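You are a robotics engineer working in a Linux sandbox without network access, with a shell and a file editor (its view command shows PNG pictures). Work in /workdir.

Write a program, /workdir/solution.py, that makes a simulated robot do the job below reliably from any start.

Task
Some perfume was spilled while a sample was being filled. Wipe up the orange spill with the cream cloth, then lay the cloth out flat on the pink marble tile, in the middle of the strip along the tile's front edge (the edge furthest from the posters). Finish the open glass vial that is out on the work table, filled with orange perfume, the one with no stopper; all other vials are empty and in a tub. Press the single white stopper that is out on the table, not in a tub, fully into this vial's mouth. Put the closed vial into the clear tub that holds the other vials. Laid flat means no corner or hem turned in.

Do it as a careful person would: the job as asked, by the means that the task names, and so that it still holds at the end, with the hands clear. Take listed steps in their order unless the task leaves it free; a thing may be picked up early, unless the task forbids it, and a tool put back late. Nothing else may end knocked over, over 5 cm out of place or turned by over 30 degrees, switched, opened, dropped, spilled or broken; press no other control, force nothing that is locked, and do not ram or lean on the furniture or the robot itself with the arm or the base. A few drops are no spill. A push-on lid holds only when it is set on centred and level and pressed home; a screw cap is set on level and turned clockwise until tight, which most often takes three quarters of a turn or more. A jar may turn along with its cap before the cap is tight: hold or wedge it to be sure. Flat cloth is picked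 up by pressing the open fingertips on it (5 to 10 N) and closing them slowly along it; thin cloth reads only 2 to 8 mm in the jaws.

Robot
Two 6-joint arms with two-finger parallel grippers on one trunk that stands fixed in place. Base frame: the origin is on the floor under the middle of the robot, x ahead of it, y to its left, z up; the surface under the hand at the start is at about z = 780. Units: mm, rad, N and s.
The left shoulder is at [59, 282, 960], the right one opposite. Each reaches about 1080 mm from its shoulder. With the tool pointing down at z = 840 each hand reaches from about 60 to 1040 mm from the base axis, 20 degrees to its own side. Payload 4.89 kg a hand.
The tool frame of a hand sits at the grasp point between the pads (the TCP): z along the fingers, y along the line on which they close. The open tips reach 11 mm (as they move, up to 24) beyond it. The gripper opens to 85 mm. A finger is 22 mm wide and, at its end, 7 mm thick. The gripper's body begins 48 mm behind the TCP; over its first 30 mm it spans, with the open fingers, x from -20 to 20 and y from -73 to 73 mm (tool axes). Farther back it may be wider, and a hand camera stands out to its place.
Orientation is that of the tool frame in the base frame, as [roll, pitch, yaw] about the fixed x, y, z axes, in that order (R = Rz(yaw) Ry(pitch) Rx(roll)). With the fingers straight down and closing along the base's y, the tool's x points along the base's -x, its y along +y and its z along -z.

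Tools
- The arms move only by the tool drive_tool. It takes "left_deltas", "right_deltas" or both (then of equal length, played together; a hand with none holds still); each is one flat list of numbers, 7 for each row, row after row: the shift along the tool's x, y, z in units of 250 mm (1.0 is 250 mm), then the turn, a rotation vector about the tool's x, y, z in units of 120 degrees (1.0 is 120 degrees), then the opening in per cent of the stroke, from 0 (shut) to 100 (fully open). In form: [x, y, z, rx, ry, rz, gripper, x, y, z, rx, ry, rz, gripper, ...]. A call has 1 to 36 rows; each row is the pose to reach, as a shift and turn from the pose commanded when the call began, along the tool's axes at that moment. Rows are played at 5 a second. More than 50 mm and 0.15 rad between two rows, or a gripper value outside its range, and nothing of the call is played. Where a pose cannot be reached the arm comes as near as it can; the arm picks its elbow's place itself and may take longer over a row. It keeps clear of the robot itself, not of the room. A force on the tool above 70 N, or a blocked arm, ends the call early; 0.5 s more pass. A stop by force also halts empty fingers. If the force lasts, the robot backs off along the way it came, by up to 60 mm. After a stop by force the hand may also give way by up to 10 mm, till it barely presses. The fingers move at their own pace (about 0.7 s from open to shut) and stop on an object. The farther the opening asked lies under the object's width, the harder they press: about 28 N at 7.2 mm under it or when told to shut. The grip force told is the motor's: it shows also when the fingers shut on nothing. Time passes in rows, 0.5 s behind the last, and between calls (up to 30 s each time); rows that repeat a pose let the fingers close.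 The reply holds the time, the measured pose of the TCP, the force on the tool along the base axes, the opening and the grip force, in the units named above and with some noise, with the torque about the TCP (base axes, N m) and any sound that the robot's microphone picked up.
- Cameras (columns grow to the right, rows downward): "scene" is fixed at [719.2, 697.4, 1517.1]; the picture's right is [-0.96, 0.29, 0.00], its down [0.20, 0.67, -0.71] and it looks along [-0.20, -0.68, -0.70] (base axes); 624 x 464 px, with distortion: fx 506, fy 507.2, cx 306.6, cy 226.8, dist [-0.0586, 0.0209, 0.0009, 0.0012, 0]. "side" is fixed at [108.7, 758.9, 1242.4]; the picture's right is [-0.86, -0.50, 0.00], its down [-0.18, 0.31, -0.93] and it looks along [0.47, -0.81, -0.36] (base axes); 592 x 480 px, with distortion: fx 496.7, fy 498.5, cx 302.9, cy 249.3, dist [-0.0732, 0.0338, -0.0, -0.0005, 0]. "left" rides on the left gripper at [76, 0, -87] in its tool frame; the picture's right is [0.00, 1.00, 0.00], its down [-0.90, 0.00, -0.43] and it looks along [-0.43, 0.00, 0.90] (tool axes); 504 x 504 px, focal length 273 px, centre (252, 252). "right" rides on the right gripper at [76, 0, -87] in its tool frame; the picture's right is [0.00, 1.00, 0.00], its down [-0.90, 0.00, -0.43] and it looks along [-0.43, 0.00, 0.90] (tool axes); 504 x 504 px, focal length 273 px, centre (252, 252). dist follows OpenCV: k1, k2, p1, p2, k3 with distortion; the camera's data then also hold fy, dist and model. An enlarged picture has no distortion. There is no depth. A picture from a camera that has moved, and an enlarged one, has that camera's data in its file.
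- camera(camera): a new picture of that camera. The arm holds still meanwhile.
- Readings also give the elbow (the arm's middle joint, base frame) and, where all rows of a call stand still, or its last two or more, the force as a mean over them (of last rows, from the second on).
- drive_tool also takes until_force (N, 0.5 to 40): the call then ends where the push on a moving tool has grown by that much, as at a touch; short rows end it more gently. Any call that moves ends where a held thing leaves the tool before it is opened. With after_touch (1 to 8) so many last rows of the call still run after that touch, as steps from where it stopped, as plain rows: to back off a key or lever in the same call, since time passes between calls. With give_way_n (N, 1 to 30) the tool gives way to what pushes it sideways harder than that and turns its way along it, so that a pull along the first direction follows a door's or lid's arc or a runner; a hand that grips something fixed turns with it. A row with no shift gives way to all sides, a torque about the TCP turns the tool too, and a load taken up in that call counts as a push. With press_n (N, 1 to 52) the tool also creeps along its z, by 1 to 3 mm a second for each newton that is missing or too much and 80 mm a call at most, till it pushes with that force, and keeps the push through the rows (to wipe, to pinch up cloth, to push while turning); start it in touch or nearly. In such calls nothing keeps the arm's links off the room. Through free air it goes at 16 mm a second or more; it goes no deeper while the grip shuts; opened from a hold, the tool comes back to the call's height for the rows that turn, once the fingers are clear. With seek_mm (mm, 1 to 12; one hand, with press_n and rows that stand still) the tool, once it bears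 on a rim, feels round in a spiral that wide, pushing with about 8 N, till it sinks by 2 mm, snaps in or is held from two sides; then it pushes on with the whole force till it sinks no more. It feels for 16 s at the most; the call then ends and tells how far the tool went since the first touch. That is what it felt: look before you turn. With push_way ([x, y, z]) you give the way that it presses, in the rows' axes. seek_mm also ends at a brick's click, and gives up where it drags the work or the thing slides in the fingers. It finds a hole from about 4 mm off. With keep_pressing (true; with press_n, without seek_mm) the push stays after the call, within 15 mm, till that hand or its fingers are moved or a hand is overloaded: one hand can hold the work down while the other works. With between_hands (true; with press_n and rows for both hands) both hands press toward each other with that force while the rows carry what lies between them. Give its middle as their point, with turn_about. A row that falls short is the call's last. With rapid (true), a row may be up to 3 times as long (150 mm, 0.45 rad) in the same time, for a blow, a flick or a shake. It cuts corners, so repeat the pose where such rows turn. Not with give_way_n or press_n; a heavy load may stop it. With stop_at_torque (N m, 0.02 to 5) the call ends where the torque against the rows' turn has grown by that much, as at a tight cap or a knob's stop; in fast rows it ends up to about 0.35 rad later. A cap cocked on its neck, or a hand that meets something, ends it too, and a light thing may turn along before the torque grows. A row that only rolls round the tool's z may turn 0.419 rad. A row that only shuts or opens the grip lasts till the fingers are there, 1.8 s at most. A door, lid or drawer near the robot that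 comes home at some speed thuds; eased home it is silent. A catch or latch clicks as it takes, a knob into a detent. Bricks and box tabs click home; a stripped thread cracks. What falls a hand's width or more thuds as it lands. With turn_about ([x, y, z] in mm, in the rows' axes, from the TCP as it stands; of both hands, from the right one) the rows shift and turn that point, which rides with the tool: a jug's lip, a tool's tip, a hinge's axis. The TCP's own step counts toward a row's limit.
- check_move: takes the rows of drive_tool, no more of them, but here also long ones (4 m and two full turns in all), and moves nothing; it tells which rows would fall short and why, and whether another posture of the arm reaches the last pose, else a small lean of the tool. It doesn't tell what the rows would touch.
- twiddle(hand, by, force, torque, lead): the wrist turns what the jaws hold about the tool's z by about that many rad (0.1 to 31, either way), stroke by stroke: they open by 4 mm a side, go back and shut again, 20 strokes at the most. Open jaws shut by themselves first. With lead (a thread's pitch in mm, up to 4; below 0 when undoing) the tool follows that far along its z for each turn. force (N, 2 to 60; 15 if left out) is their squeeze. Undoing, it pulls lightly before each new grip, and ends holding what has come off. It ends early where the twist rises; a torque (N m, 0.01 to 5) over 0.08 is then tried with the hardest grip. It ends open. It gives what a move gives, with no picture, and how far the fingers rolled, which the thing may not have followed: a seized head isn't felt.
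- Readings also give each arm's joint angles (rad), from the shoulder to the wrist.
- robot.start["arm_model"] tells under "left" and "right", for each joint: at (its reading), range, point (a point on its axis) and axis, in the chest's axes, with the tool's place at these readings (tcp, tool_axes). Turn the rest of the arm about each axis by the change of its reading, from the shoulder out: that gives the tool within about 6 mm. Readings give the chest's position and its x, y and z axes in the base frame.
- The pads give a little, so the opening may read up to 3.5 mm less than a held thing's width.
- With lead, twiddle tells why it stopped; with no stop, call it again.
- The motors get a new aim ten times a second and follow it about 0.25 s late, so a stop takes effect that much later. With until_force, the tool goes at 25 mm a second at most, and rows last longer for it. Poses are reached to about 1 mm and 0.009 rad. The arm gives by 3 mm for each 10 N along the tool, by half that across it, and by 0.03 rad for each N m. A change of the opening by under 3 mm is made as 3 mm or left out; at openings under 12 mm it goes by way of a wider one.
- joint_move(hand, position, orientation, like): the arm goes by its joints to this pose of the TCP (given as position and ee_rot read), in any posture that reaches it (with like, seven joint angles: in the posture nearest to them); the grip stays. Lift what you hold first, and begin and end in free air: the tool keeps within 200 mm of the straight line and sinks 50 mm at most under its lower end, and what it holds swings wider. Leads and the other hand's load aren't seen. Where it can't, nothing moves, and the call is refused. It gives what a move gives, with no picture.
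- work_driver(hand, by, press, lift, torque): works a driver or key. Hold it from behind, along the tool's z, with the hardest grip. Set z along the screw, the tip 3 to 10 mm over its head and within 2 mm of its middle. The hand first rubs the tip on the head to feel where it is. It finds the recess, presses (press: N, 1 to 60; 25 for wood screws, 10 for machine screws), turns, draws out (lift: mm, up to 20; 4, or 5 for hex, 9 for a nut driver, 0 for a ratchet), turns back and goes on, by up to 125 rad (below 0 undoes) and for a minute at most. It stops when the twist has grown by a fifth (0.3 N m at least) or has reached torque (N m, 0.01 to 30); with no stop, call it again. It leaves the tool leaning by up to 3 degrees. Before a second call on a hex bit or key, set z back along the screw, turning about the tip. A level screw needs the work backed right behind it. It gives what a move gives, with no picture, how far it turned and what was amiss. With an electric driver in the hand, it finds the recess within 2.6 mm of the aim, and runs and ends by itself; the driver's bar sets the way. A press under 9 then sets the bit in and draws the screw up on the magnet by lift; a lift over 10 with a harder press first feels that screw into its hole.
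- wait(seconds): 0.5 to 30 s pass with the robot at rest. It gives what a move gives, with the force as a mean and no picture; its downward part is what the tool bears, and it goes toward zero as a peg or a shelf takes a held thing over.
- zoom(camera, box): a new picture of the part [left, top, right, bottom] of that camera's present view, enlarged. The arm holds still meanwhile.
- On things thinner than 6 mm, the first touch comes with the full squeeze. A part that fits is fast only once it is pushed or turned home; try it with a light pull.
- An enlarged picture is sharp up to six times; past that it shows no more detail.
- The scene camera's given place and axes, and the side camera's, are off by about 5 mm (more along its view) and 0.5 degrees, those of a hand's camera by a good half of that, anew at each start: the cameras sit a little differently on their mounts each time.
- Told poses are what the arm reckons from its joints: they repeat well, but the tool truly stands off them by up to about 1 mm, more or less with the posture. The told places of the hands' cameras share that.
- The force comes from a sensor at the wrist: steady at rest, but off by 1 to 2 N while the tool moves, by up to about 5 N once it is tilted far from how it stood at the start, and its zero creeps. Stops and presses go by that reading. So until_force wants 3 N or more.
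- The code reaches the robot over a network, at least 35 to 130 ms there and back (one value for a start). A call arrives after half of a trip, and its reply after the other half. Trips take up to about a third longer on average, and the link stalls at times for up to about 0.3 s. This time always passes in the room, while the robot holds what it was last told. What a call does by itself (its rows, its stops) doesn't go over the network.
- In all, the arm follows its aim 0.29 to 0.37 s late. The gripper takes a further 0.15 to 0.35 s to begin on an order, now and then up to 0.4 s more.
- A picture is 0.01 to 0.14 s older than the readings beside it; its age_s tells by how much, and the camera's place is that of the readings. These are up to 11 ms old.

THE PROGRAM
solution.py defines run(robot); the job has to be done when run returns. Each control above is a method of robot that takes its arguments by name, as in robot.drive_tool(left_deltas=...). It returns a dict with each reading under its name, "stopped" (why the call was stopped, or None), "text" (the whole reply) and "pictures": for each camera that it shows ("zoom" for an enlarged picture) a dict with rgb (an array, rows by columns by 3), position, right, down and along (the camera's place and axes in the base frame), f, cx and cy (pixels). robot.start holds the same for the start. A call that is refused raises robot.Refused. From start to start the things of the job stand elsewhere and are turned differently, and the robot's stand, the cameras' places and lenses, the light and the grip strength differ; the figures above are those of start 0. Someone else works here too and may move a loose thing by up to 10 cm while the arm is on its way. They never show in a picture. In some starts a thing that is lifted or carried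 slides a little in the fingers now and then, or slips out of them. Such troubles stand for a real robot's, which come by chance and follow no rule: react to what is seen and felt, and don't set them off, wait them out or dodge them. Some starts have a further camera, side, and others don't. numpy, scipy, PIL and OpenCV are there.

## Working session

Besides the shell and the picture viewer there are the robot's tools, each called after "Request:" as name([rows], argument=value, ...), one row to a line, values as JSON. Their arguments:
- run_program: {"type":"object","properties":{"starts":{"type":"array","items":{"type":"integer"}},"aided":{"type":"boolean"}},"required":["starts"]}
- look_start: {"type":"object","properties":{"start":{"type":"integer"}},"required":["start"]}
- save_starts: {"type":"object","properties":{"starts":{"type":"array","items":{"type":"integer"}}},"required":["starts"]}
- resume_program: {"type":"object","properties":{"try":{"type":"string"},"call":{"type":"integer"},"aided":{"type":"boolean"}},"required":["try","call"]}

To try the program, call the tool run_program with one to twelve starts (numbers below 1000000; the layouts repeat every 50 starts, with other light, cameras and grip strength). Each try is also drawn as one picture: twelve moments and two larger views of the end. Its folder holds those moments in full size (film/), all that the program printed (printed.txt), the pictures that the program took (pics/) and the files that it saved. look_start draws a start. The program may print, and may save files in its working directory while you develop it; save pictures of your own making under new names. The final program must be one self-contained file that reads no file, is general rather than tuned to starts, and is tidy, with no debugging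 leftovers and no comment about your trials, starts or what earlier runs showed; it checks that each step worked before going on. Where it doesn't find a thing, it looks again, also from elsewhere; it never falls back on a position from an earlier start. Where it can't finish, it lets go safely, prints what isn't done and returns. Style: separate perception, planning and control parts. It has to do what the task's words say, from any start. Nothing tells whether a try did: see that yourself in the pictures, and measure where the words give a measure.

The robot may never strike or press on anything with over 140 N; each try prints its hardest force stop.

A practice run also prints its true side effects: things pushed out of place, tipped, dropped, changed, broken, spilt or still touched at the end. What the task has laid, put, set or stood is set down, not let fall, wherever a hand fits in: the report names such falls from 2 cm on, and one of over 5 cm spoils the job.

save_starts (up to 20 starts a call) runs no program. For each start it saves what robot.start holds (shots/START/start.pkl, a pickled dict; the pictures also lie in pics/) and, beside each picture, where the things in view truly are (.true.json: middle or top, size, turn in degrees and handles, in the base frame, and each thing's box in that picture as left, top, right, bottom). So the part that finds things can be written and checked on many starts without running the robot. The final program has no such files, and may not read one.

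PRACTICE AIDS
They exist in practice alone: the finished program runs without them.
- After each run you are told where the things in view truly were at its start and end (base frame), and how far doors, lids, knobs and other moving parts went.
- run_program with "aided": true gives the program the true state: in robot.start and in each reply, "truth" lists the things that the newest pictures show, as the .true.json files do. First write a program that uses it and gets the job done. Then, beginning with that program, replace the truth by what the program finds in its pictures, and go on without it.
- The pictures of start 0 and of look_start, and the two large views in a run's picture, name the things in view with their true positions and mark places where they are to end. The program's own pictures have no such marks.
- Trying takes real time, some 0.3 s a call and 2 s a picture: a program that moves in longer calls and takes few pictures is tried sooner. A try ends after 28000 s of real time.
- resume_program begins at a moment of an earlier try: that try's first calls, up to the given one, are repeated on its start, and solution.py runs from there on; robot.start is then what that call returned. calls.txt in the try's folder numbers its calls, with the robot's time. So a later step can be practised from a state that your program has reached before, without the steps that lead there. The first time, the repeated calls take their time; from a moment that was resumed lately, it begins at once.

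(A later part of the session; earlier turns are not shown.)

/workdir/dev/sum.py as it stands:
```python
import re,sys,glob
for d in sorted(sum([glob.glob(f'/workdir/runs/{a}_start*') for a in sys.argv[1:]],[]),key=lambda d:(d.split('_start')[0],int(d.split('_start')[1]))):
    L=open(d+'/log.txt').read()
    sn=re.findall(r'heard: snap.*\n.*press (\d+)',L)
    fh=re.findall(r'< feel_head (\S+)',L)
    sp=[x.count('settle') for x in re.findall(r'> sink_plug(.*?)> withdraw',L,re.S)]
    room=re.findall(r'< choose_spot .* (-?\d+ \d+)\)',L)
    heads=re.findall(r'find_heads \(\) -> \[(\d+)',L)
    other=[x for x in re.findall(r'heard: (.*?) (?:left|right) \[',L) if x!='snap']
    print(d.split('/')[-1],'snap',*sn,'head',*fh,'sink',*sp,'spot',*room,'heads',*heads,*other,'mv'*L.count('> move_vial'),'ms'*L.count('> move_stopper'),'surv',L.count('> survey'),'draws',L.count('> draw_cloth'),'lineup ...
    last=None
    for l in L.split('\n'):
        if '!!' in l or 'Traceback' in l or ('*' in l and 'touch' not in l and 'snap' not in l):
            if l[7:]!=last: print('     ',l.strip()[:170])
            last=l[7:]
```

```bash
cd /workdir; ls; python3 dev/sum.py 024 | head -150
```

```text
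__pycache__
dev
pics
runs
shots
solution.py
src
start0
view
024_start137 snap head sink spot heads  msms surv 16 draws 2 lineups 1 ['198.78']
      165.1 !! INJECT drop T([520.3   1.6 900.1])
      175.4 !! line_up what the right hand held slipped out
      383.4 !! grip_stopper the stopper no longer lies where it was seen
      636.1 !! move_stopper the loose stopper was not found
      797.2 !! take_stopper the loose stopper was not found
      981.9 !! stow_vial the vial is not closed
024_start150 snap 18 head 0.86 sink 1 spot -75 0 heads 18 18 18 18 18  msmsmsms surv 2 draws 2 lineups 1 ['37.45']
      235.7 !! INJECT drop T([621.  312.3 844.5])
      243.9 !! lower_into_tub what the left hand held slipped out
      306.4 !! grip_stopper the stopper no longer lies where it was seen
024_start166 snap 18 head 0.76 sink 1 spot -35 0 -35 0 -35 0 -35 0 heads 18 18 18 18 18  ms surv 8 draws 2 lineups 1 ['107.22']
      225.3 !! INJECT drop T([747.6 258.9 843.8])
      232.5 !! lower_into_tub what the left hand held slipped out
      482.6 !! move_stopper the loose stopper was not found
      543.6 !! hover_over_vial the vial no longer stands where it was seen
024_start571 snap 18 head 4.76 0.16 sink spot 35 16 heads 18   surv 1 draws 2 lineups 1 ['23.90']
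      147.9 !! INJECT drop T([610.6 309.6 875.1])
      154.3 !! line_up what the right hand held slipped out
024_start1000 snap 18 head 0.56 sink 1 spot 25 0 heads 18   surv 1 draws 2 lineups 1 ['23.81']
024_start1001 snap 18 head 1.06 sink 1 spot -25 0 heads 18 mv  surv 1 draws 2 lineups 1 ['26.36']
024_start1006 snap 18 head 0.16 sink 1 spot -45 8 heads 18 mv  surv 1 draws 2 lineups 1 ['25.18']
024_start1039 snap 18 head 0.36 sink 1 spot -40 0 heads 18 mv  surv 1 draws 2 lineups 1 ['24.44']
024_start2038 snap 18 head 0.86 sink 1 spot -20 0 heads 18   surv 2 draws 2 lineups 1 ['34.45']
024_start3009 snap 18 head 0.76 sink 1 spot -35 16 heads 18   surv 1 draws 2 lineups 1 ['24.70']
024_start5003 snap 18 head 0.66 sink 1 spot 55 0 heads 18   surv 1 draws 2 lineups 1 ['24.57']
      110.3     * stopped in row 3 (right hand): the held thing left the tool  right [718.1 -51.  826.9] [-0.2 -0.8 -0.1] w 59.60
024_start6016 snap 18 head 0.66 sink 1 spot -40 0 heads 18   surv 1 draws 2 lineups 1 ['23.81']
```

```bash
cd /workdir; wc -l src/*.py; cat src/f_job.py
```

```text
  222 src/a_geometry.py
  107 src/b1_view.py
  146 src/b2_fit.py
  104 src/b3_plan.py
   66 src/b4_held.py
  249 src/b5_scene.py
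  246 src/c_planning.py
  242 src/d_control.py
  179 src/e_lookout.py
  455 src/f_job.py
 2016 total
# ======================================================================================
# The job
# ======================================================================================

STOPPER_GRIP_OPENING = 6.0
VIAL_GRIP_OPENING = 8.5
CARRY_HEIGHT = 12.0


class Job:
    """The steps of the job. Each looks afresh at what it needs, so that it can simply be tried again."""

    def __init__(self, robot):
        self.arms = Arms(robot)
        self.scene = Lookout(self.arms)
        self.spill = None
        self.pressed = False

    @property
    def stopper_fast(self):
        return self.pressed and not self.arms.readings.heard("pop", undone_by="snap")

    def attempt(self, step, tries):
        for remaining in reversed(range(tries)):
            try:
                return step()
            except JobError:
                self.arms.let_go()
                if not remaining:
                    raise

    def look_round(self):
        self.scene.calibrate()
        self.scene.find_tile()
        self.scene.find_vial()
        self.scene.find_stopper()

    def finish(self):
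        for hand in self.arms:
            self.arms.park(hand)

    # Gripping, and making room

    def free_yaw(self, hand, poses_at, preferred):
        """The yaw nearest to the preferred one at which the hand has room in the poses `poses_at(yaw)`."""
        others = self.scene.tubs + ([self.scene.stopper.patch] if self.scene.vial_state == "open" else [])
        for yaw in yaws_near(preferred):
            poses = poses_at(yaw)
            if clearance(poses, APPROACH_OPENING, others) > 4 and hand.reaches(poses[0], poses[-1]):
                return yaw
        raise JobError("the hand has no room round the vial")

    def hover_over_vial(self, hand, pose):
        """Comes just above the vial, turned as in this pose, and sees exactly where it stands."""
        corners = pose.to_world([[side * PAD_HALF_WIDTH, 0, tip_reach(APPROACH_OPENING)] for side in (-1, 1)])
        hand.travel(pose.raised(TABLE_Z + CLOSED_HEIGHT + 14 - corners[:, 2].min()), opening=APPROACH_OPENING)
        place, support = refine_vial(hand.close_up(at_height(self.scene.vial, 20), 26), self.scene.vial)
        if support < VIAL_SUPPORT:
            raise JobError("the vial no longer stands where it was seen")
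        self.scene.vial = place

    def grip_vial(self, hand, pose_at):
        """Grips the standing vial in the pose `pose_at(place)`."""
        self.hover_over_vial(hand, pose_at(self.scene.vial))
        pose = pose_at(self.scene.vial)
        hand.go(pose.raised(hand.pose.origin[2] - pose.origin[2] - 8), pose, speed=25, until_force=5, rest=1)
        hand.settle(pose, PAD_GRIP, 0.6)
        hand.grasp("vial", VIAL_GRIP_OPENING)

    def grip_stopper(self, hand, pose_of):
        """Grips the lying stopper in the pose `pose_of(stopper)`; returns how it sits in the hand."""
        scene = self.scene
        self.arms.use(hand).travel(pose_of(scene.stopper).raised(18), opening=APPROACH_OPENING)
        stopper, support = refine_lying_stopper(hand.close_up(scene.stopper.point(16), 26), scene.stopper)
        if support < 0.3:
            raise JobError("the stopper no longer lies where it was seen")
        scene.stopper, pose = stopper, pose_of(stopper)
        hand.go(pose.raised(6), speed=25, until_force=5, rest=1)
        hand.settle(pose.raised(6), PAD_CORNER, 0.5)
        hand.touch(9)
        hand.grasp("stopper", STOPPER_GRIP_OPENING)
        return stopper.to_local(hand.pose)

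    def carry_low(self, hand, goal):
        """Takes what the hand holds to the goal just above the table, and sets it down."""
        hand.go(hand.pose.raised(5), speed=20)
        hand.go(goal.raised(5), speed=50, rest=1)
        hand.touch(6)
        hand.release()
        hand.go(hand.pose.raised(50), speed=80)

    def move_vial(self, room):
        """Stands the vial where it leaves the wanted room: a list of (patches, gap) pairs."""
        def pinch(place, yaw):
            return tips_at(place, 11, HELD_WIDTH, attitude(yaw))

        scene = self.scene
        scene.find_vial()
        room = room + [(scene.tubs, 80), ([scene.stopper.patch], 100), ([scene.cloth], 40)]
        spots = parking_spots(vial_at(scene.vial), room, scene.tubs + [scene.stopper.patch], scene.cloth, scene.area)
        if not spots:
            raise JobError("there is no room to move the vial to")
        spot = spots[0]
        hand = self.arms.nearer(scene.vial)
        yaw = self.free_yaw(hand, lambda yaw: [pinch(place, yaw) for place in np.linspace(scene.vial, spot, 12)],
                            wrap(bearing(spot - scene.vial) + 90, 180.0))
        self.grip_vial(hand, lambda place: pinch(place, yaw))
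        self.carry_low(hand, pinch(spot, yaw))
        scene.vial = spot
        scene.find_vial()

    def can_take(self, stopper, margin=5.0):
        """Whether the right hand can take a stopper that lies like this at a slant."""
        pose = pinch_at_slant(stopper, 0.0)
        return abs(wrap(bearing(stopper.axis) + 180)) < 105 \
            and clearance([pose], APPROACH_OPENING, self.scene.standing) > margin and self.arms.right.reaches(pose)

    def move_stopper(self, room):
        """Lays the stopper where it leaves the wanted room and can be taken, with its wand turned toward the robot."""
        scene = self.scene
        scene.find_stopper()
        hand = self.arms.nearer(scene.stopper.top, STOPPER_BORDER)
        room = room + [(scene.standing, 95), ([scene.cloth], 45)]
        spots = parking_spots(scene.stopper.patch, room, scene.standing, scene.cloth, scene.area)
        spot = next((spot for spot in spots if self.can_take(Stopper.lying_about(spot, 180.0), 20.0)), None)
        if spot is None:
            raise JobError("there is no room to move the stopper to")
        for yaw, turn in stopper_turns(scene.stopper):
            laid = Stopper.lying_about(spot, bearing(scene.stopper.axis) + turn)
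            poses = pinch_on_head(scene.stopper, yaw), pinch_on_head(laid, yaw + turn)
            if clearance(poses, APPROACH_OPENING, scene.standing) > 0 and hand.reaches(*poses):
                break
        else:
            raise JobError("the hand has no room round the stopper")
        self.grip_stopper(hand, lambda stopper: pinch_on_head(stopper, yaw + wrap(bearing(stopper.axis) - yaw, 180.0)))
        self.carry_low(hand, poses[1])
        scene.stopper = laid
        scene.find_stopper()

    # The cloth

    def draw_cloth(self, goal):
        """Draws the flat cloth straight over the table to the goal, pressing it down with the open fingertips."""
        scene, hand = self.scene, self.arms.use(self.arms.right)
        poses = plan_pull(scene.cloth, goal, scene.standing)
        if poses is None:
            raise JobError("the hand has no room over the cloth")
        hand.travel(poses[0].raised(45), opening=CLOTH_OPENING)
        cloth, support, _ = trace_cloth(hand.picture(), scene.cloth)
        if support < 0.25 or distance(cloth.centre, scene.cloth.centre) > 12:
            raise JobError("the cloth no longer lies where it was seen")
        hand.go(poses[0].raised(12), speed=80)
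        if not hand.touch(16, speed=15):
            raise JobError("the fingertips did not meet the cloth")
        hand.press(8, 3)
        sunk = hand.pose.origin[2] - poses[0].origin[2]
        stopped = hand.play([(pose.raised(sunk), CLOTH_OPENING) for pose in poses[1:] + poses[-1:]], press_n=8)
        scene.cloth = goal
        hand.move(hand.pose.raised(30), speed=60)
        if stopped:
            raise JobError(f"the cloth was held up ({stopped})")
        scene.find_cloth()

    def bring_cloth(self, goal, *later):
        """Gets the cloth to the goal, first moving the vial and the stopper off its way there and to later stops."""
        scene = self.scene
        stops = plan_route(scene.cloth, goal, scene.tubs)
        if stops is None:
            raise JobError("a tub stands in the cloth's way")
        track = cloth_track(scene.cloth, *stops, *later)
        if scene.vial_state == "open":
            if patch_gap(track, scene.stopper.patch) < 110:
                scene.find_stopper()
            if patch_gap(track, vial_at(scene.vial)) < 110:
                scene.find_vial()
            if patch_gap(track, vial_at(scene.vial)) < 15:
                self.move_vial([(track, 40)])
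            if patch_gap(track, scene.stopper.patch) < 8:
                self.move_stopper([(track, 45)])
        for stop in stops:
            self.draw_cloth(stop)

    def wipe(self):
        scene = self.scene
        scene.find_cloth()
        if self.spill is None:
            self.spill = scene.find_spill()
        puddles = [self.spill]
        for _ in range(4):
            middle = (puddles[0].min(axis=0) + puddles[0].max(axis=0))[:2] / 2
            over = squared(scene.cloth, middle + 8 * heading(bearing(middle - scene.cloth.centre))[:2], scene.strip)
            self.bring_cloth(over, squared(over, scene.strip.centre, scene.strip))
            self.bring_cloth(squared(scene.cloth, scene.strip.centre, scene.strip))
            puddles = scene.puddles_near(self.spill)
            if not puddles:
                return
        raise JobError("some perfume is still on the table")

    def lay_cloth(self, tolerance=5.0):
        scene = self.scene
        for _ in range(4):
            turned_in = scene.find_cloth()
            goal = squared(scene.cloth, scene.strip.centre, scene.strip)
            if distance(scene.cloth.centre, goal.centre) < tolerance and abs(scene.cloth.yaw - goal.yaw) < tolerance:
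                if turned_in > 9:
                    raise JobError("a part of the cloth is turned in")
                return
            self.bring_cloth(goal)
        raise JobError("the cloth does not come to lie in the middle of the strip")

    def check_cloth(self):
        self.lay_cloth(tolerance=10.0)

    # The stopper

    def stances_for_stopper(self):
        """Up to three ways for the right hand to hold the stopper over the vial, and for the left one to watch."""
        left, right = self.arms
        for _ in range(2):
            stances = []
            for axes, low, watch in insertion_stances(self.scene.vial, self.scene.tubs)[:18]:
                if len(stances) < 3 and all(angle_between(axes[:, 1], other[:, 1]) > 20 for other, _ in stances) \
                        and right.reaches(low.raised(40), low) and left.reaches(watch):
                    stances.append((axes, watch))
            if stances:
                return stances
            self.move_vial([([vial_at(self.scene.vial)], 40)])
        raise JobError("the hands have no room round the vial")

    def take_stopper(self, along=0.7):
        """Takes the lying stopper at a slant, `along` mm from the top of its head; returns how it sits in the hand."""
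        for _ in range(3):
            self.scene.find_stopper()
            if self.can_take(self.scene.stopper):
                return self.grip_stopper(self.arms.right, lambda stopper: pinch_at_slant(stopper, along))
            self.move_stopper([])
        raise JobError("the stopper cannot be reached")

    def measure_over_vial(self, held):
        """With both cameras: where the vial stands, and how the stopper sits in the right hand (None if unclear)."""
        scene, right = self.scene, self.arms.right
        views = [hand.close_up(at_height(scene.vial, 42), 48) for hand in (right, self.arms.left)]
        places, supports = zip(*(refine_vial(view, scene.vial) for view in views))
        if min(supports) < VIAL_SUPPORT:
            raise JobError("the vial no longer stands where it was seen")
        scene.vial = cross_bearings(views, places)
        for view, place in zip(views, places):
            view.camera = view.camera.shifted(np.r_[scene.vial - place, 0])
        traces, supports = zip(*(trace_wand(view, held.to_world(right.pose)) for view in views))
        return merge_stoppers(views, traces).to_local(right.pose) if min(supports) > 0.28 else None

    def line_up(self, held, axes, watch):
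        """Hangs the stopper straight over the vial's mouth; returns how it sits in the hand, or None if that fails."""
        scene, (left, right) = self.scene, self.arms
        self.arms.use(right).travel(over_vial(held, axes, scene.vial, STOPPER_LENGTH, VIAL_HEIGHT + 14), 120, speed=120)
        left.travel(watch)
        for attempt in range(5):
            held = self.measure_over_vial(held)
            if held is None:
                return None
            hanging = held.to_world(right.pose)
            if attempt and distance(hanging.point(STOPPER_LENGTH), scene.vial) < 1.2 \
                    and angle_between(hanging.axis, -UP) < 3:
                return held
            right.go(over_vial(held, axes, scene.vial, STOPPER_LENGTH, VIAL_HEIGHT + 13), speed=40, rest=1)
        return None

    def sink_plug(self, held, axes):
        """Lowers the wand into the vial and feels round for the mouth with the plug."""
        hand, plug = self.arms.right, held.point(PLUG_END)
        poised = over_vial(held, axes, self.scene.vial, PLUG_END, VIAL_HEIGHT + 2.0)
        hand.go(poised.raised(STOPPER_LENGTH - PLUG_END + 3), poised, speed=25, until_force=4, rest=1)
        for shift in [np.zeros(3)] * 2 + [0.7 * heading(angle) for angle in (0, 180, 90, 270)]:
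            hand.settle(poised.shifted(shift), plug, 0.25)
            hand.touch(5.5, force=3, speed=5)
            if hand.pose.to_world(plug)[2] < TABLE_Z + VIAL_HEIGHT - 1.2:
                return
            hand.go(poised, speed=10)

    def set_stopper(self):
        """Stands the stopper in the vial's mouth."""
        hand, stances = self.arms.right, self.stances_for_stopper()
        taken = self.take_stopper()
        hand.go(hand.pose.raised(30), speed=50)
        for axes, watch in stances:
            held = self.line_up(taken, axes, watch)
            if held is not None:
                self.sink_plug(held, axes)
                self.withdraw(hand)
                return
        raise JobError("the stopper could not be lined up with the vial")

    def withdraw(self, hand):
        """Lets go of the stopper's head and backs the slanting hand away from it."""
        hand.release(24)
        hand.go(hand.pose.shifted(-40 * hand.pose.axes[:, 2] + 20 * UP), speed=50)

    def stand_vial_up(self):
        """Stands the fallen vial up. It is taken by its stopper, in the way that a loose stopper is."""
        scene, hand = self.scene, self.arms.right
        self.move_stopper([])
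        lying = self.take_stopper(along=3.0).to_world(hand.pose)
        yaw, place = bearing(lying.axis), lying.patch.centre
        held = Stopper(lying.top, heading(yaw)).to_local(hand.pose)
        upright = over_vial(held, attitude(yaw + 180, STOPPER_PICK_TILT + 90), place, CLOSED_HEIGHT, 0.0)
        hand.go(hand.pose.raised(25), upright.raised(10), upright.raised(6), speed=40, rest=1)
        hand.touch(9, force=3, speed=5)
        self.withdraw(hand)
        scene.vial = place

    def feel_head(self, hand, pose):
        """Touches the stopper with the shut fingertips; returns how far it stands above where `pose` has them."""
        hand.set_opening(0.0)
        hand.go(pose.raised(9), speed=25, until_force=4, rest=1)
        hand.settle(pose.raised(9), SHUT_TIPS, 0.5)
        hand.touch(11.5, speed=4)
        height = hand.pose.origin[2] - pose.origin[2]
        if height < -1.7:
            raise JobError("there is no stopper in the vial")
        return height

    def press_home(self, hand, pose):
        """Presses the touched stopper home; `pose` has the shut fingertips on its head when it is home."""
        readings = self.arms.readings
        readings.sounds = ""
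        for force in (10, 18, 24):
            hand.press(force, 6)
            if readings.heard("snap", undone_by="pop"):
                break
        hand.move(hand.pose.raised(12), speed=15)
        self.pressed = readings.heard("snap", undone_by="pop") or self.feel_head(hand, pose) < 0.5
        hand.go(pose.raised(25), speed=40)
        if not self.stopper_fast:
            raise JobError("the stopper does not go fully in")

    def close_vial(self):
        scene = self.scene
        scene.find_vial()
        if scene.vial_state == "fallen":
            self.stand_vial_up()
            scene.find_vial()
        if scene.vial_state == "open":
            self.set_stopper()
            scene.find_vial()
        if scene.vial_state != "capped":
            raise JobError("the vial does not stand with the stopper in its mouth")
        hand = self.arms.nearer(scene.vial)
        for turn in (0, -75, 15, -45):
            axes = attitude(self.free_yaw(hand, lambda yaw: [vial_grip(scene.vial, attitude(yaw))],
                                          outward_yaw(hand.name, scene.vial) + turn))
            self.hover_over_vial(hand, on_head(scene.vial, axes))
            if self.feel_head(hand, on_head(scene.vial, axes)) < 3.5:
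                self.press_home(hand, on_head(scene.vial, axes))
                return
            # The plug rests on the rim. Rim and head are equally wide, so a grip round both of them centres it.
            hand.go(hand.pose.raised(10), speed=25)
            self.grip_vial(hand, lambda vial: vial_grip(vial, axes))
            hand.release()
        raise JobError("the stopper does not drop into the vial's mouth")

    # The tub

    def choose_spot(self, hand, heads, litter):
        """The roomiest way to stand the vial in the tub that the arm can take: (place, the hand's yaw, its tilt)."""
        beyond = []
        for place, yaw, tilt in plan_stowing(self.scene.tub, heads, litter, self.scene.area):
            if any(distance(place, far[0]) < 12 and abs(yaw - far[1]) < 20 and tilt == far[2] for far in beyond):
                continue
            goal = vial_grip(place, attitude(yaw, tilt), TUB_FLOOR_HEIGHT)
            if hand.reaches(goal.raised(TUB_HEIGHT + 12), goal):
                return place, yaw, tilt
            beyond.append((place, yaw, tilt))
        raise JobError("the hand cannot reach a free spot in the tub")

    def held_vial_place(self, hand):
        """Where the vial would stand if the hand were back where it gripped it."""
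        view = hand.close_up(hand.pose.to_world(PAD_GRIP) - 15 * UP, 28)
        view.camera = hand.trail[0].carrying(hand.mount)
        place, support = refine_vial(view, self.scene.vial)
        if support < VIAL_SUPPORT / 2:
            raise JobError("the vial does not hang upright in the fingers")
        return place

    def check_held_vial(self, hand, gripped_at):
        if distance(self.held_vial_place(hand), gripped_at) > 2.0:
            raise JobError("the vial has slid in the fingers")
        if not self.stopper_fast:
            raise JobError("the stopper has come loose")

    def lower_into_tub(self, hand, goal):
        """Carries the gripped vial low up to the tub and over its rim, and stands it on its floor."""
        scene, gripped_at = self.scene, self.held_vial_place(hand)
        hand.go(hand.pose.raised(CARRY_HEIGHT), speed=30)
        way = hand.steps_through([goal.raised(CARRY_HEIGHT)], 50)
        hand.go([hand.pose, *takewhile(lambda pose: clearance([pose], HELD_WIDTH, scene.tubs) > 20, way)][-1], speed=60)
        self.check_held_vial(hand, gripped_at)
        above = goal.raised(TUB_HEIGHT + 10)
        hand.go(hand.pose.raised(above.origin[2] - hand.pose.origin[2]), speed=60)
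        hand.go(above, speed=25, until_force=5, rest=1)
        tub, support = refine_tub(hand.picture(), scene.tub)
        if support < 0.4 or distance(tub.to_world(scene.tub.to_local(goal.origin)), goal.origin) > 3:
            raise JobError("the tub no longer stands where it was seen")
        self.check_held_vial(hand, gripped_at)
        hand.go(goal.raised(CLOSED_HEIGHT + 8), speed=40, rest=1)
        hand.settle(goal.raised(CLOSED_HEIGHT + 8), PAD_GRIP, 0.5)
        hand.go(goal.raised(15), speed=25, until_force=4, rest=1)
        hand.settle(goal.raised(15), PAD_GRIP, 0.6, tries=3)
        hand.touch(19)
        if not hand.holding:
            raise JobError("the vial slipped out of the fingers")
        hand.release(RELEASE_OPENING)
        hand.go(hand.pose.raised(20), speed=20)

    def stow_vial(self):
        scene = self.scene
        if not self.pressed:
            raise JobError("the vial is not closed")
        heads, litter = scene.find_tub()
        scene.find_vial()
        if scene.tub.gap(scene.vial) < 0:
            return
        if scene.vial_state != "capped" or not self.stopper_fast:
            self.close_vial()
        hand = self.arms.nearer(scene.tub.centre)
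        place, yaw, tilt = self.choose_spot(hand, heads, litter)
        grip_yaw = self.free_yaw(hand, lambda turn: [vial_grip(scene.vial, attitude(turn, tilt))],
                                 outward_yaw(hand.name, scene.vial))
        self.grip_vial(hand, lambda vial: vial_grip(vial, attitude(grip_yaw, tilt)))
        self.lower_into_tub(hand, vial_grip(place, attitude(yaw, tilt), TUB_FLOOR_HEIGHT))
        scene.vial = place
        if not self.stopper_fast and not tilt:
            pose = on_head(place, attitude(yaw), TUB_FLOOR_HEIGHT)
            self.feel_head(hand, pose)
            self.press_home(hand, pose)
        if not scene.sees_head_at(hand, place):
            raise JobError("the vial does not stand in the tub")


def run(robot):
    job = Job(robot)
    try:
        job.attempt(job.look_round, 2)
    except JobError as error:
        print(f"Nothing is done: {error}.")
        return
    steps = (("wipe up the spill", job.wipe), ("lay the cloth flat on the tile", job.lay_cloth),
             ("close the vial", job.close_vial), ("put the vial into the tub", job.stow_vial),
             ("leave the cloth flat on the tile", job.check_cloth), ("take the hands away", job.finish))
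    for name, step in steps:
        try:
            job.attempt(step, 5)
        except JobError as error:
            print(f"Not done: {name} ({error}).")
    if job.pressed and not job.stopper_fast:
        print("Not done: keep the vial closed (its stopper has come loose).")
```

```bash
cd /workdir; cat src/a_geometry.py src/b1_view.py src/b2_fit.py
```

```text
"""Wipe up the spill, lay the cloth flat, stopper the open vial and stand it in the tub.

The file has five parts: geometry, perception, planning, control and the job itself.
Lengths are in mm and angles in degrees; places are in the robot's base frame.
"""
from contextlib import suppress
from dataclasses import dataclass
from itertools import product, takewhile

import cv2
import numpy as np
from scipy import ndimage
from scipy.optimize import least_squares, minimize
from scipy.spatial import cKDTree
from scipy.spatial.transform import Rotation

# ======================================================================================
# Geometry
# ======================================================================================

UP = np.array([0.0, 0.0, 1.0])
TABLE_Z = 780.0
NEAREST_WORK = 290.0

STROKE = 85.2
PAD_HALF_WIDTH = 11.0
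PAD_CORNER_RADIUS = 5.0
PAD_THICKNESS = 7.5

PICTURE_SIZE = 504
FOCAL_LENGTH = 272.8
CAMERA_PLACE = np.array([76.5, 0.0, -86.0])
CAMERA_AXES = np.array([[0.0, -0.9029, -0.4298], [1.0, 0.0, 0.0], [0.0, -0.4298, 0.9029]])

VIAL_RADIUS = 6.0
VIAL_HEIGHT = 36.0
CLOSED_HEIGHT = 40.2
RIM_RADII = (4.3, 5.9)
PERFUME_RADIUS = 4.9
PERFUME_LEVELS = (1.5, 18.0)

HEAD_RADIUS = 5.85
HEAD_LENGTH = 4.6
PLUG_END = 10.5
STOPPER_LENGTH = 35.9
WAND_RADIUS = 1.0
PLUG_RADII = (4.15, 3.8)
# The stopper's outline: (start, end, radius at start, radius at end), from the top of its head.
STOPPER_PARTS = ((0.0, HEAD_LENGTH, HEAD_RADIUS, HEAD_RADIUS),
                 (HEAD_LENGTH, PLUG_END, 4.25, 3.7),
                 (PLUG_END, STOPPER_LENGTH, WAND_RADIUS, WAND_RADIUS))
LYING_SLOPE = 8.8

CLOTH_HALF = (60.0, 68.5)
STRIP_DEPTH = 140.0
STRIP_MARGIN = 10.0
STOCK_SETBACK = 340.0
TUB_HEIGHT = 55.8
TUB_FLOOR_HEIGHT = 1.6
TUB_FLARE = 10.5
# The tub's three bright rim lines: (half width, half length, corner radius, height).
TUB_RIMS = ((60.5, 86.5, 25.2, 55.7), (57.4, 83.5, 23.2, 55.9), (55.5, 81.8, 21.5, 48.8))


def unit(vector):
    vector = np.asarray(vector, float)
    return vector / np.linalg.norm(vector)


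def distance(a, b):
    """Distance between two places, seen from above."""
    return float(np.hypot(a[0] - b[0], a[1] - b[1]))


def at_height(place, height):
    """The point that lies `height` above the table at `place`."""
    return np.array([place[0], place[1], TABLE_Z + height])


def heading(angle):
    return np.array([np.cos(np.radians(angle)), np.sin(np.radians(angle)), 0.0])


def bearing(vector):
    return float(np.degrees(np.arctan2(vector[1], vector[0])))


def wrap(angle, period=360.0):
    return (angle + period / 2) % period - period / 2


def angle_between(a, b):
    return float(np.degrees(np.arccos(np.clip(unit(a) @ unit(b), -1.0, 1.0))))


def turn_onto(a, b):
    """The smallest rotation that takes direction a to direction b."""
    return Rotation.align_vectors([unit(b)], [unit(a)])[0].as_matrix()


def attitude(yaw=0.0, tilt=0.0):
    """Tool axes with the hand's camera facing along `yaw` and the fingers raised that way by `tilt`."""
    return Rotation.from_euler("ZY", [yaw, -tilt], degrees=True).as_matrix() @ np.diag([-1.0, 1.0, -1.0])


def tip_reach(opening):
    """How far the fingertips stand beyond the TCP at this opening."""
    return float(np.sqrt(57.15 ** 2 - (opening / 2 - 4.9) ** 2) - 32.4)


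@dataclass
class Pose:
    """A frame: its origin and its axes (as columns)."""
    origin: np.ndarray
    axes: np.ndarray

    @staticmethod
    def placing(local, place, axes):
        """The frame with these axes whose point `local` lies at `place`."""
        return Pose(np.asarray(place, float) - axes @ np.asarray(local, float), axes)

    def to_world(self, local):
        return np.asarray(local, float) @ self.axes.T + self.origin

    def to_local(self, points):
        return (np.asarray(points, float) - self.origin) @ self.axes

    def carrying(self, frame):
        return Pose(self.to_world(frame.origin), self.axes @ frame.axes)

    def shifted(self, shift):
        return Pose(self.origin + shift, self.axes)

    def raised(self, height):
        return self.shifted(height * UP)


@dataclass
class Patch:
    """A rectangle on the table, maybe with rounded corners and a height; its first half size lies along `yaw`."""
    centre: np.ndarray
    yaw: float
    half: tuple
    radius: float = 0.0
    height: float = 0.0

    @property
    def frame(self):
        return Pose(at_height(self.centre, 0.0), Rotation.from_euler("z", self.yaw, degrees=True).as_matrix())

    def to_local(self, points):
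        return (np.asarray(points, float)[..., :2] - self.centre[:2]) @ self.frame.axes[:2, :2]

    def to_world(self, local, height=0.0):
        local = np.asarray(local, float)
        return self.frame.to_world(np.concatenate([local, np.full_like(local[..., :1], height)], axis=-1))

    def gap(self, points):
        """How far points lie outside the patch, seen from above; negative inside it."""
        beyond = np.abs(self.to_local(points)) - self.half + self.radius
        return np.linalg.norm(np.maximum(beyond, 0), axis=-1) + np.minimum(beyond.max(axis=-1), 0) - self.radius

    def gap_in_space(self, points):
        aside, above = self.gap(points), np.asarray(points)[..., 2] - TABLE_Z - self.height
        return np.hypot(np.maximum(aside, 0), np.maximum(above, 0)) + np.minimum(np.maximum(aside, above), 0)

    def outline(self, count=80, height=0.0):
        """Evenly spaced points round the patch."""
        arcs = np.radians(np.linspace(0, 90, 7) + 90 * np.arange(4)[:, None])
        hubs = np.array([[1, 1], [-1, 1], [-1, -1], [1, -1]]) * (np.array(self.half) - self.radius)
        ring = (hubs[:, None] + max(self.radius, 1e-3) * np.dstack([np.cos(arcs), np.sin(arcs)])).reshape(-1, 2)
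        ring = np.vstack([ring, ring[:1]])
        run = np.r_[0, np.cumsum(np.linalg.norm(np.diff(ring, axis=0), axis=1))]
        marks = np.linspace(0, run[-1], count, endpoint=False)
        return self.to_world(np.c_[np.interp(marks, run, ring[:, 0]), np.interp(marks, run, ring[:, 1])], height)


def cloth_at(centre, yaw):
    return Patch(np.array(centre[:2], float), yaw, CLOTH_HALF, height=8.0)


def vial_at(place):
    return Patch(np.array(place[:2], float), 0.0, (VIAL_RADIUS,) * 2, VIAL_RADIUS, CLOSED_HEIGHT + 2)


def tub_at(centre, yaw, rim=0):
    width, length, radius, _ = TUB_RIMS[rim]
    return Patch(np.array(centre[:2], float), yaw, (width, length), radius, TUB_HEIGHT)


@dataclass
class Stopper:
    """The top of the stopper's head and the direction in which its wand points."""
    top: np.ndarray
    axis: np.ndarray

    @staticmethod
    def lying(place, yaw):
        slope = np.radians(LYING_SLOPE)
        height = HEAD_RADIUS * np.cos(slope) + HEAD_LENGTH * np.sin(slope)
        return Stopper(at_height(place, height), heading(yaw) * np.cos(slope) - UP * np.sin(slope))

    @staticmethod
    def lying_about(middle, yaw):
        return Stopper.lying(at_height(middle, 0.0) - heading(yaw) * STOPPER_LENGTH / 2, yaw)

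    @property
    def patch(self):
        """The room that the stopper takes up when it lies."""
        return Patch(self.point(STOPPER_LENGTH / 2)[:2], bearing(self.axis), (STOPPER_LENGTH / 2, HEAD_RADIUS),
                     height=2 * HEAD_RADIUS)

    def point(self, along):
        return self.top + along * self.axis

    def to_world(self, pose):
        return Stopper(pose.to_world(self.top), pose.axes @ self.axis)

    def to_local(self, pose):
        return Stopper(pose.to_local(self.top), self.axis @ pose.axes)


# ======================================================================================
# Perception
# ======================================================================================

class View:
    """A picture from a hand's camera, with the frame of that camera and the opening of its gripper."""

    def __init__(self, picture, camera, opening, balance):
        self.rgb = np.float32(np.minimum(picture["rgb"] * balance, 255 * balance.min()))
        self.focal = picture["f"]
        self.centre = np.array([picture["cx"], picture["cy"]]) - 0.5
        self.camera, self.opening = camera, opening

    def project(self, points):
        local = self.camera.to_local(points)
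        return local[..., :2] / np.maximum(local[..., 2:], 1.0) * self.focal + self.centre

    def on_plane(self, pixels, height=0.0):
        """Where the rays through these pixels meet the level `height` above the table."""
        flat = (np.asarray(pixels, float) - self.centre) / self.focal
        rays = np.concatenate([flat, np.ones_like(flat[..., :1])], axis=-1) @ self.camera.axes.T
        return self.camera.origin + rays * (TABLE_Z + height - self.camera.origin[2]) / rays[..., 2:]

    def scale_at(self, point):
        """Pixels per mm at this point."""
        return self.focal / self.camera.to_local(point)[2]

    def shows(self, points):
        """Which of these points lie in the picture and are not hidden by the camera's own gripper."""
        pixels = self.project(points)
        right, down = np.moveaxis((pixels - self.centre) / self.focal, -1, 0)
        tip = ([PAD_HALF_WIDTH, self.opening / 2, tip_reach(self.opening)] - CAMERA_PLACE) @ CAMERA_AXES
        hidden = (down > 0.62) | ((down > tip[1] / tip[2] - 0.03) & (np.abs(right) > 0.9 * tip[0] / tip[2] - 0.05))
        return np.all((pixels >= 2) & (pixels < np.array(self.rgb.shape[1::-1]) - 2), axis=-1) & ~hidden


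def sample(image, pixels):
    """The image's values, interpolated at an array of (column, row) pairs."""
    spots = np.clip(pixels, 0, np.array(image.shape[1::-1]) - 1.001)
    column, row = spots[..., 0].astype(int), spots[..., 1].astype(int)
    right, down = (np.reshape(spots[..., k] % 1, column.shape + (1,) * (image.ndim - 2)) for k in (0, 1))
    return ((image[row, column] * (1 - right) + image[row, column + 1] * right) * (1 - down)
            + (image[row + 1, column] * (1 - right) + image[row + 1, column + 1] * right) * down)


def whiteness(rgb):
    return rgb.min(axis=-1)


def grey_balance(view):
    """Gains for red, green and blue that make the commonest colour in a picture's upper half grey."""
    pixels = view.rgb[:len(view.rgb) // 2].reshape(-1, 3) + 1
    return np.clip(np.median(pixels[:, 1:2] / pixels, axis=0), 0.88, 1.12)


def pad_outline(side):
    """The edge of an open pad's inner face near its tip, in the tool frame."""
    radius, tip = PAD_CORNER_RADIUS, tip_reach(STROKE)
    inset = PAD_HALF_WIDTH - radius
    arc = np.linspace(0, np.pi / 2, 60)
    near = np.c_[inset + radius * np.cos(arc), tip - radius + radius * np.sin(arc)]
    end = np.c_[np.linspace(inset, -inset, 100), np.full(100, tip)][1:-1]
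    far = near[::-1] * [-1, 1]
    back = np.c_[np.full(120, -PAD_HALF_WIDTH), np.linspace(tip - radius, tip - 20, 120)][1:]
    flat = np.vstack([near, end, far, back])
    return np.c_[flat[:, 0], np.full(len(flat), side * STROKE / 2), flat[:, 1]]


def pad_edge(view, side):
    """Pixels on the inner edge of the dark pad that reaches into an enlarged picture."""
    grey = cv2.GaussianBlur(view.rgb.max(axis=2), (0, 0), 1.0)
    grey = grey if side < 0 else grey[:, ::-1]
    level = (np.percentile(grey, 8) + np.median(grey[:, -100:])) / 2
    labels, count = ndimage.label(grey < level)
    if not count:
        return np.zeros((0, 2))
    pad = labels == 1 + np.argmax(np.bincount(labels.ravel())[1:])
    top = np.flatnonzero(pad.any(axis=1))[0]
    rows = np.arange(top + 3, min(top + 330, len(pad)), 3)
    columns = np.array([np.flatnonzero(pad[row]).max(initial=0) + 0.5 for row in rows])
    return np.c_[columns if side < 0 else pad.shape[1] - 1 - columns, rows]


def fit_camera_mount(views):
    """The camera's frame on the tool, from enlarged pictures of both open pads; None if they don't fit."""
    edges = {side: pad_edge(view, side) for side, view in views.items()}
    if min(len(edge) for edge in edges.values()) < 60:
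        return None

    def mount(change):
        return Pose(CAMERA_PLACE + change[:3], CAMERA_AXES @ Rotation.from_rotvec(change[3:] / 1000).as_matrix())

    def misfit(change):
        gaps = []
        for side, view in views.items():
            view.camera = mount(change)
            outline = view.project(pad_outline(side))
            nearest = cKDTree(outline).query(edges[side])[1]
            along = np.gradient(outline, axis=0)[nearest]
            offset = edges[side] - outline[nearest]
            gaps.append((offset[:, 0] * along[:, 1] - offset[:, 1] * along[:, 0]) / np.hypot(*along.T))
        return np.concatenate(gaps + [change[:3] / 3, change[3:] / 2])

    fit = least_squares(misfit, np.zeros(6), loss="soft_l1")
    return mount(fit.x) if np.percentile(np.abs(fit.fun), 80) < 1.5 else None


STROKE_POINTS = 8
VIAL_SUPPORT = 0.24


def side_strokes(view, top, axis, span, radii, pieces):
    """Both silhouette lines of a round part, cut into strokes: (points, outward directions)."""
    across = unit(np.cross(axis, top + span[0] * axis - view.camera.origin))
    share = np.linspace(0, 1, pieces * STROKE_POINTS)[:, None]
    middle = top + (span[0] + share * (span[1] - span[0])) * axis
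    radius = radii[0] + share * (radii[1] - radii[0])
    return (np.vstack([middle + radius * across, middle - radius * across]),
            np.repeat([across, -across], len(share), axis=0))


def end_strokes(view, centre, outward, radius, pieces, spread=0.9):
    """The arc that a round end shows as its silhouette, cut into strokes."""
    toward = view.camera.origin - centre
    across = unit(np.cross(outward, toward))
    depth = unit(np.cross(across, outward))
    depth *= -np.sign(depth @ toward) * np.sign(outward @ toward)
    arc = np.linspace(-spread, spread, pieces * STROKE_POINTS)[:, None]
    radial = np.sin(arc) * across + np.cos(arc) * depth
    return centre + radius * radial, radial + 0.3 * outward


def ring_strokes(centre, radius, pieces):
    """A level circle, cut into strokes."""
    arc = np.linspace(0, 2 * np.pi, pieces * STROKE_POINTS, endpoint=False)
    radial = np.c_[np.cos(arc), np.sin(arc), 0 * arc]
    return centre + radius * radial, radial


class Edges:
    """Tells how well strokes lie on the edges of a picture; `blur` is in mm at the point `near`."""

    def __init__(self, view, near, blur, channels=None, scale=25.0):
        self.view, self.scale = view, scale
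        sigma = max(blur * view.scale_at(near), 0.6)
        smooth = np.atleast_3d(cv2.GaussianBlur(view.rgb if channels is None else channels, (0, 0), sigma))
        self.slopes = np.dstack(np.gradient(smooth, axis=(1, 0))) * np.float32(2.5 * sigma)

    def steps(self, *strokes):
        """For each stroke and channel, by how much the inside exceeds the outside."""
        points, outward = (np.vstack(part) for part in zip(*strokes))
        pixels = self.view.project(points)
        normals = self.view.project(points + 0.1 * outward) - pixels
        normals /= np.linalg.norm(normals, axis=1, keepdims=True) + 1e-9
        slopes = sample(self.slopes, pixels).reshape(len(pixels), 2, -1)
        across = -np.einsum("nkc,nk->nc", slopes, normals)
        return across.reshape(-1, STROKE_POINTS, across.shape[1]).mean(axis=1)

    def support(self, *strokes):
        """From 0 (no edge under the strokes) to 1 (a strong one under all of them)."""
        step = np.linalg.norm(self.steps(*strokes), axis=1)
        return float(np.mean(step / (step + self.scale)))

    def signed_support(self, *strokes):
        """Like support, but only an inside that exceeds the outside counts."""
        step = self.steps(*strokes).mean(axis=1)
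        return float(np.mean(step / (np.abs(step) + self.scale)))


def climb(score, start, steps):
    """The parameters near `start` at which the score is highest."""
    simplex = np.vstack([start, start + np.diag(steps)])
    options = {"initial_simplex": simplex, "xatol": 0.01, "fatol": 1e-4, "maxfev": 120 * len(start)}
    return minimize(lambda values: -score(values), start, method="Nelder-Mead", options=options).x


def wand_strokes(view, stopper, start=PLUG_END + 0.5):
    return [side_strokes(view, stopper.top, stopper.axis, (start, STOPPER_LENGTH - 0.5), (WAND_RADIUS,) * 2, 4),
            end_strokes(view, stopper.point(STOPPER_LENGTH), stopper.axis, WAND_RADIUS, 1)]


def plug_strokes(view, stopper):
    return [side_strokes(view, stopper.top, stopper.axis, (HEAD_LENGTH + 1, PLUG_END - 1), PLUG_RADII, 2)]


def head_strokes(view, stopper):
    return [side_strokes(view, stopper.top, stopper.axis, (0.4, HEAD_LENGTH - 0.4), (HEAD_RADIUS,) * 2, 1),
            end_strokes(view, stopper.top, -stopper.axis, HEAD_RADIUS, 3)]


def refine_lying_stopper(view, guess):
    """The lying stopper fitted to a close picture, and the support for the least clear of its parts."""
    values = np.array([*guess.top[:2], bearing(guess.axis)])
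    for blur in (0.45, 0.18):
        edges = Edges(view, guess.top, blur)

        def score(trial):
            stopper = Stopper.lying(trial[:2], trial[2])
            return edges.support(*head_strokes(view, stopper), *plug_strokes(view, stopper),
                                 *wand_strokes(view, stopper))

        values = climb(score, values, np.array([1.0, 1.0, 3.0]) * blur)
    stopper = Stopper.lying(values[:2], values[2])
    return stopper, min(edges.support(*part(view, stopper)) for part in (head_strokes, plug_strokes, wand_strokes))


def orangeness(rgb):
    """High for the perfume, about zero for grey, white and pink."""
    red, green, blue = np.moveaxis(rgb, -1, 0)
    return 255 * np.minimum(green - blue, 1.5 * (red - green)) / (red + 30)


def perfume_strokes(view, place):
    foot = at_height(place, 0.0)
    low, high = PERFUME_LEVELS
    return [side_strokes(view, foot, UP, (low + 1, high - 3), (PERFUME_RADIUS,) * 2, 3),
            end_strokes(view, foot + low * UP, -UP, PERFUME_RADIUS, 3)]


def rim_strokes(place):
    return [ring_strokes(at_height(place, VIAL_HEIGHT), radius, 8) for radius in RIM_RADII]


def refine_vial(view, guess):
    """The place of the standing vial, open or closed, fitted to a close picture, and the support for it."""
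    place = np.array(guess[:2], float)
    orange = orangeness(view.rgb)
    for blur in (1.6, 0.6, 0.2):
        perfume = Edges(view, at_height(place, 10), blur, orange)
        glass = Edges(view, at_height(place, VIAL_HEIGHT), blur)

        def score(trial):
            top = max(glass.support(*rim_strokes(trial)),
                      glass.support(ring_strokes(at_height(trial, CLOSED_HEIGHT), HEAD_RADIUS, 10)))
            return 0.75 * perfume.signed_support(*perfume_strokes(view, trial)) + 0.25 * top

        place = climb(score, place, [1.5 * blur] * 2)
    return place, score(place)


def is_open(view, place):
    """Whether a close picture from above shows perfume through the mouth of the vial there, or its bare rim."""
    mouth = np.vstack([ring_strokes(at_height(place, VIAL_HEIGHT + 1), radius, 3)[0] for radius in (0.7, 1.4, 2.1)])
    return np.median(orangeness(sample(view.rgb, view.project(mouth)))) > 7 \
        or Edges(view, at_height(place, VIAL_HEIGHT), 0.2).support(*rim_strokes(place)) > 0.5


def is_in_vial(view, stopper):
    """Whether perfume surrounds the wand of a lying stopper."""
    beside = side_strokes(view, stopper.top, stopper.axis, (PLUG_END + 3, STOPPER_LENGTH - 3), (2.8, 2.8), 2)[0]
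    return np.percentile(orangeness(sample(view.rgb, view.project(beside))), 35) > 22
```

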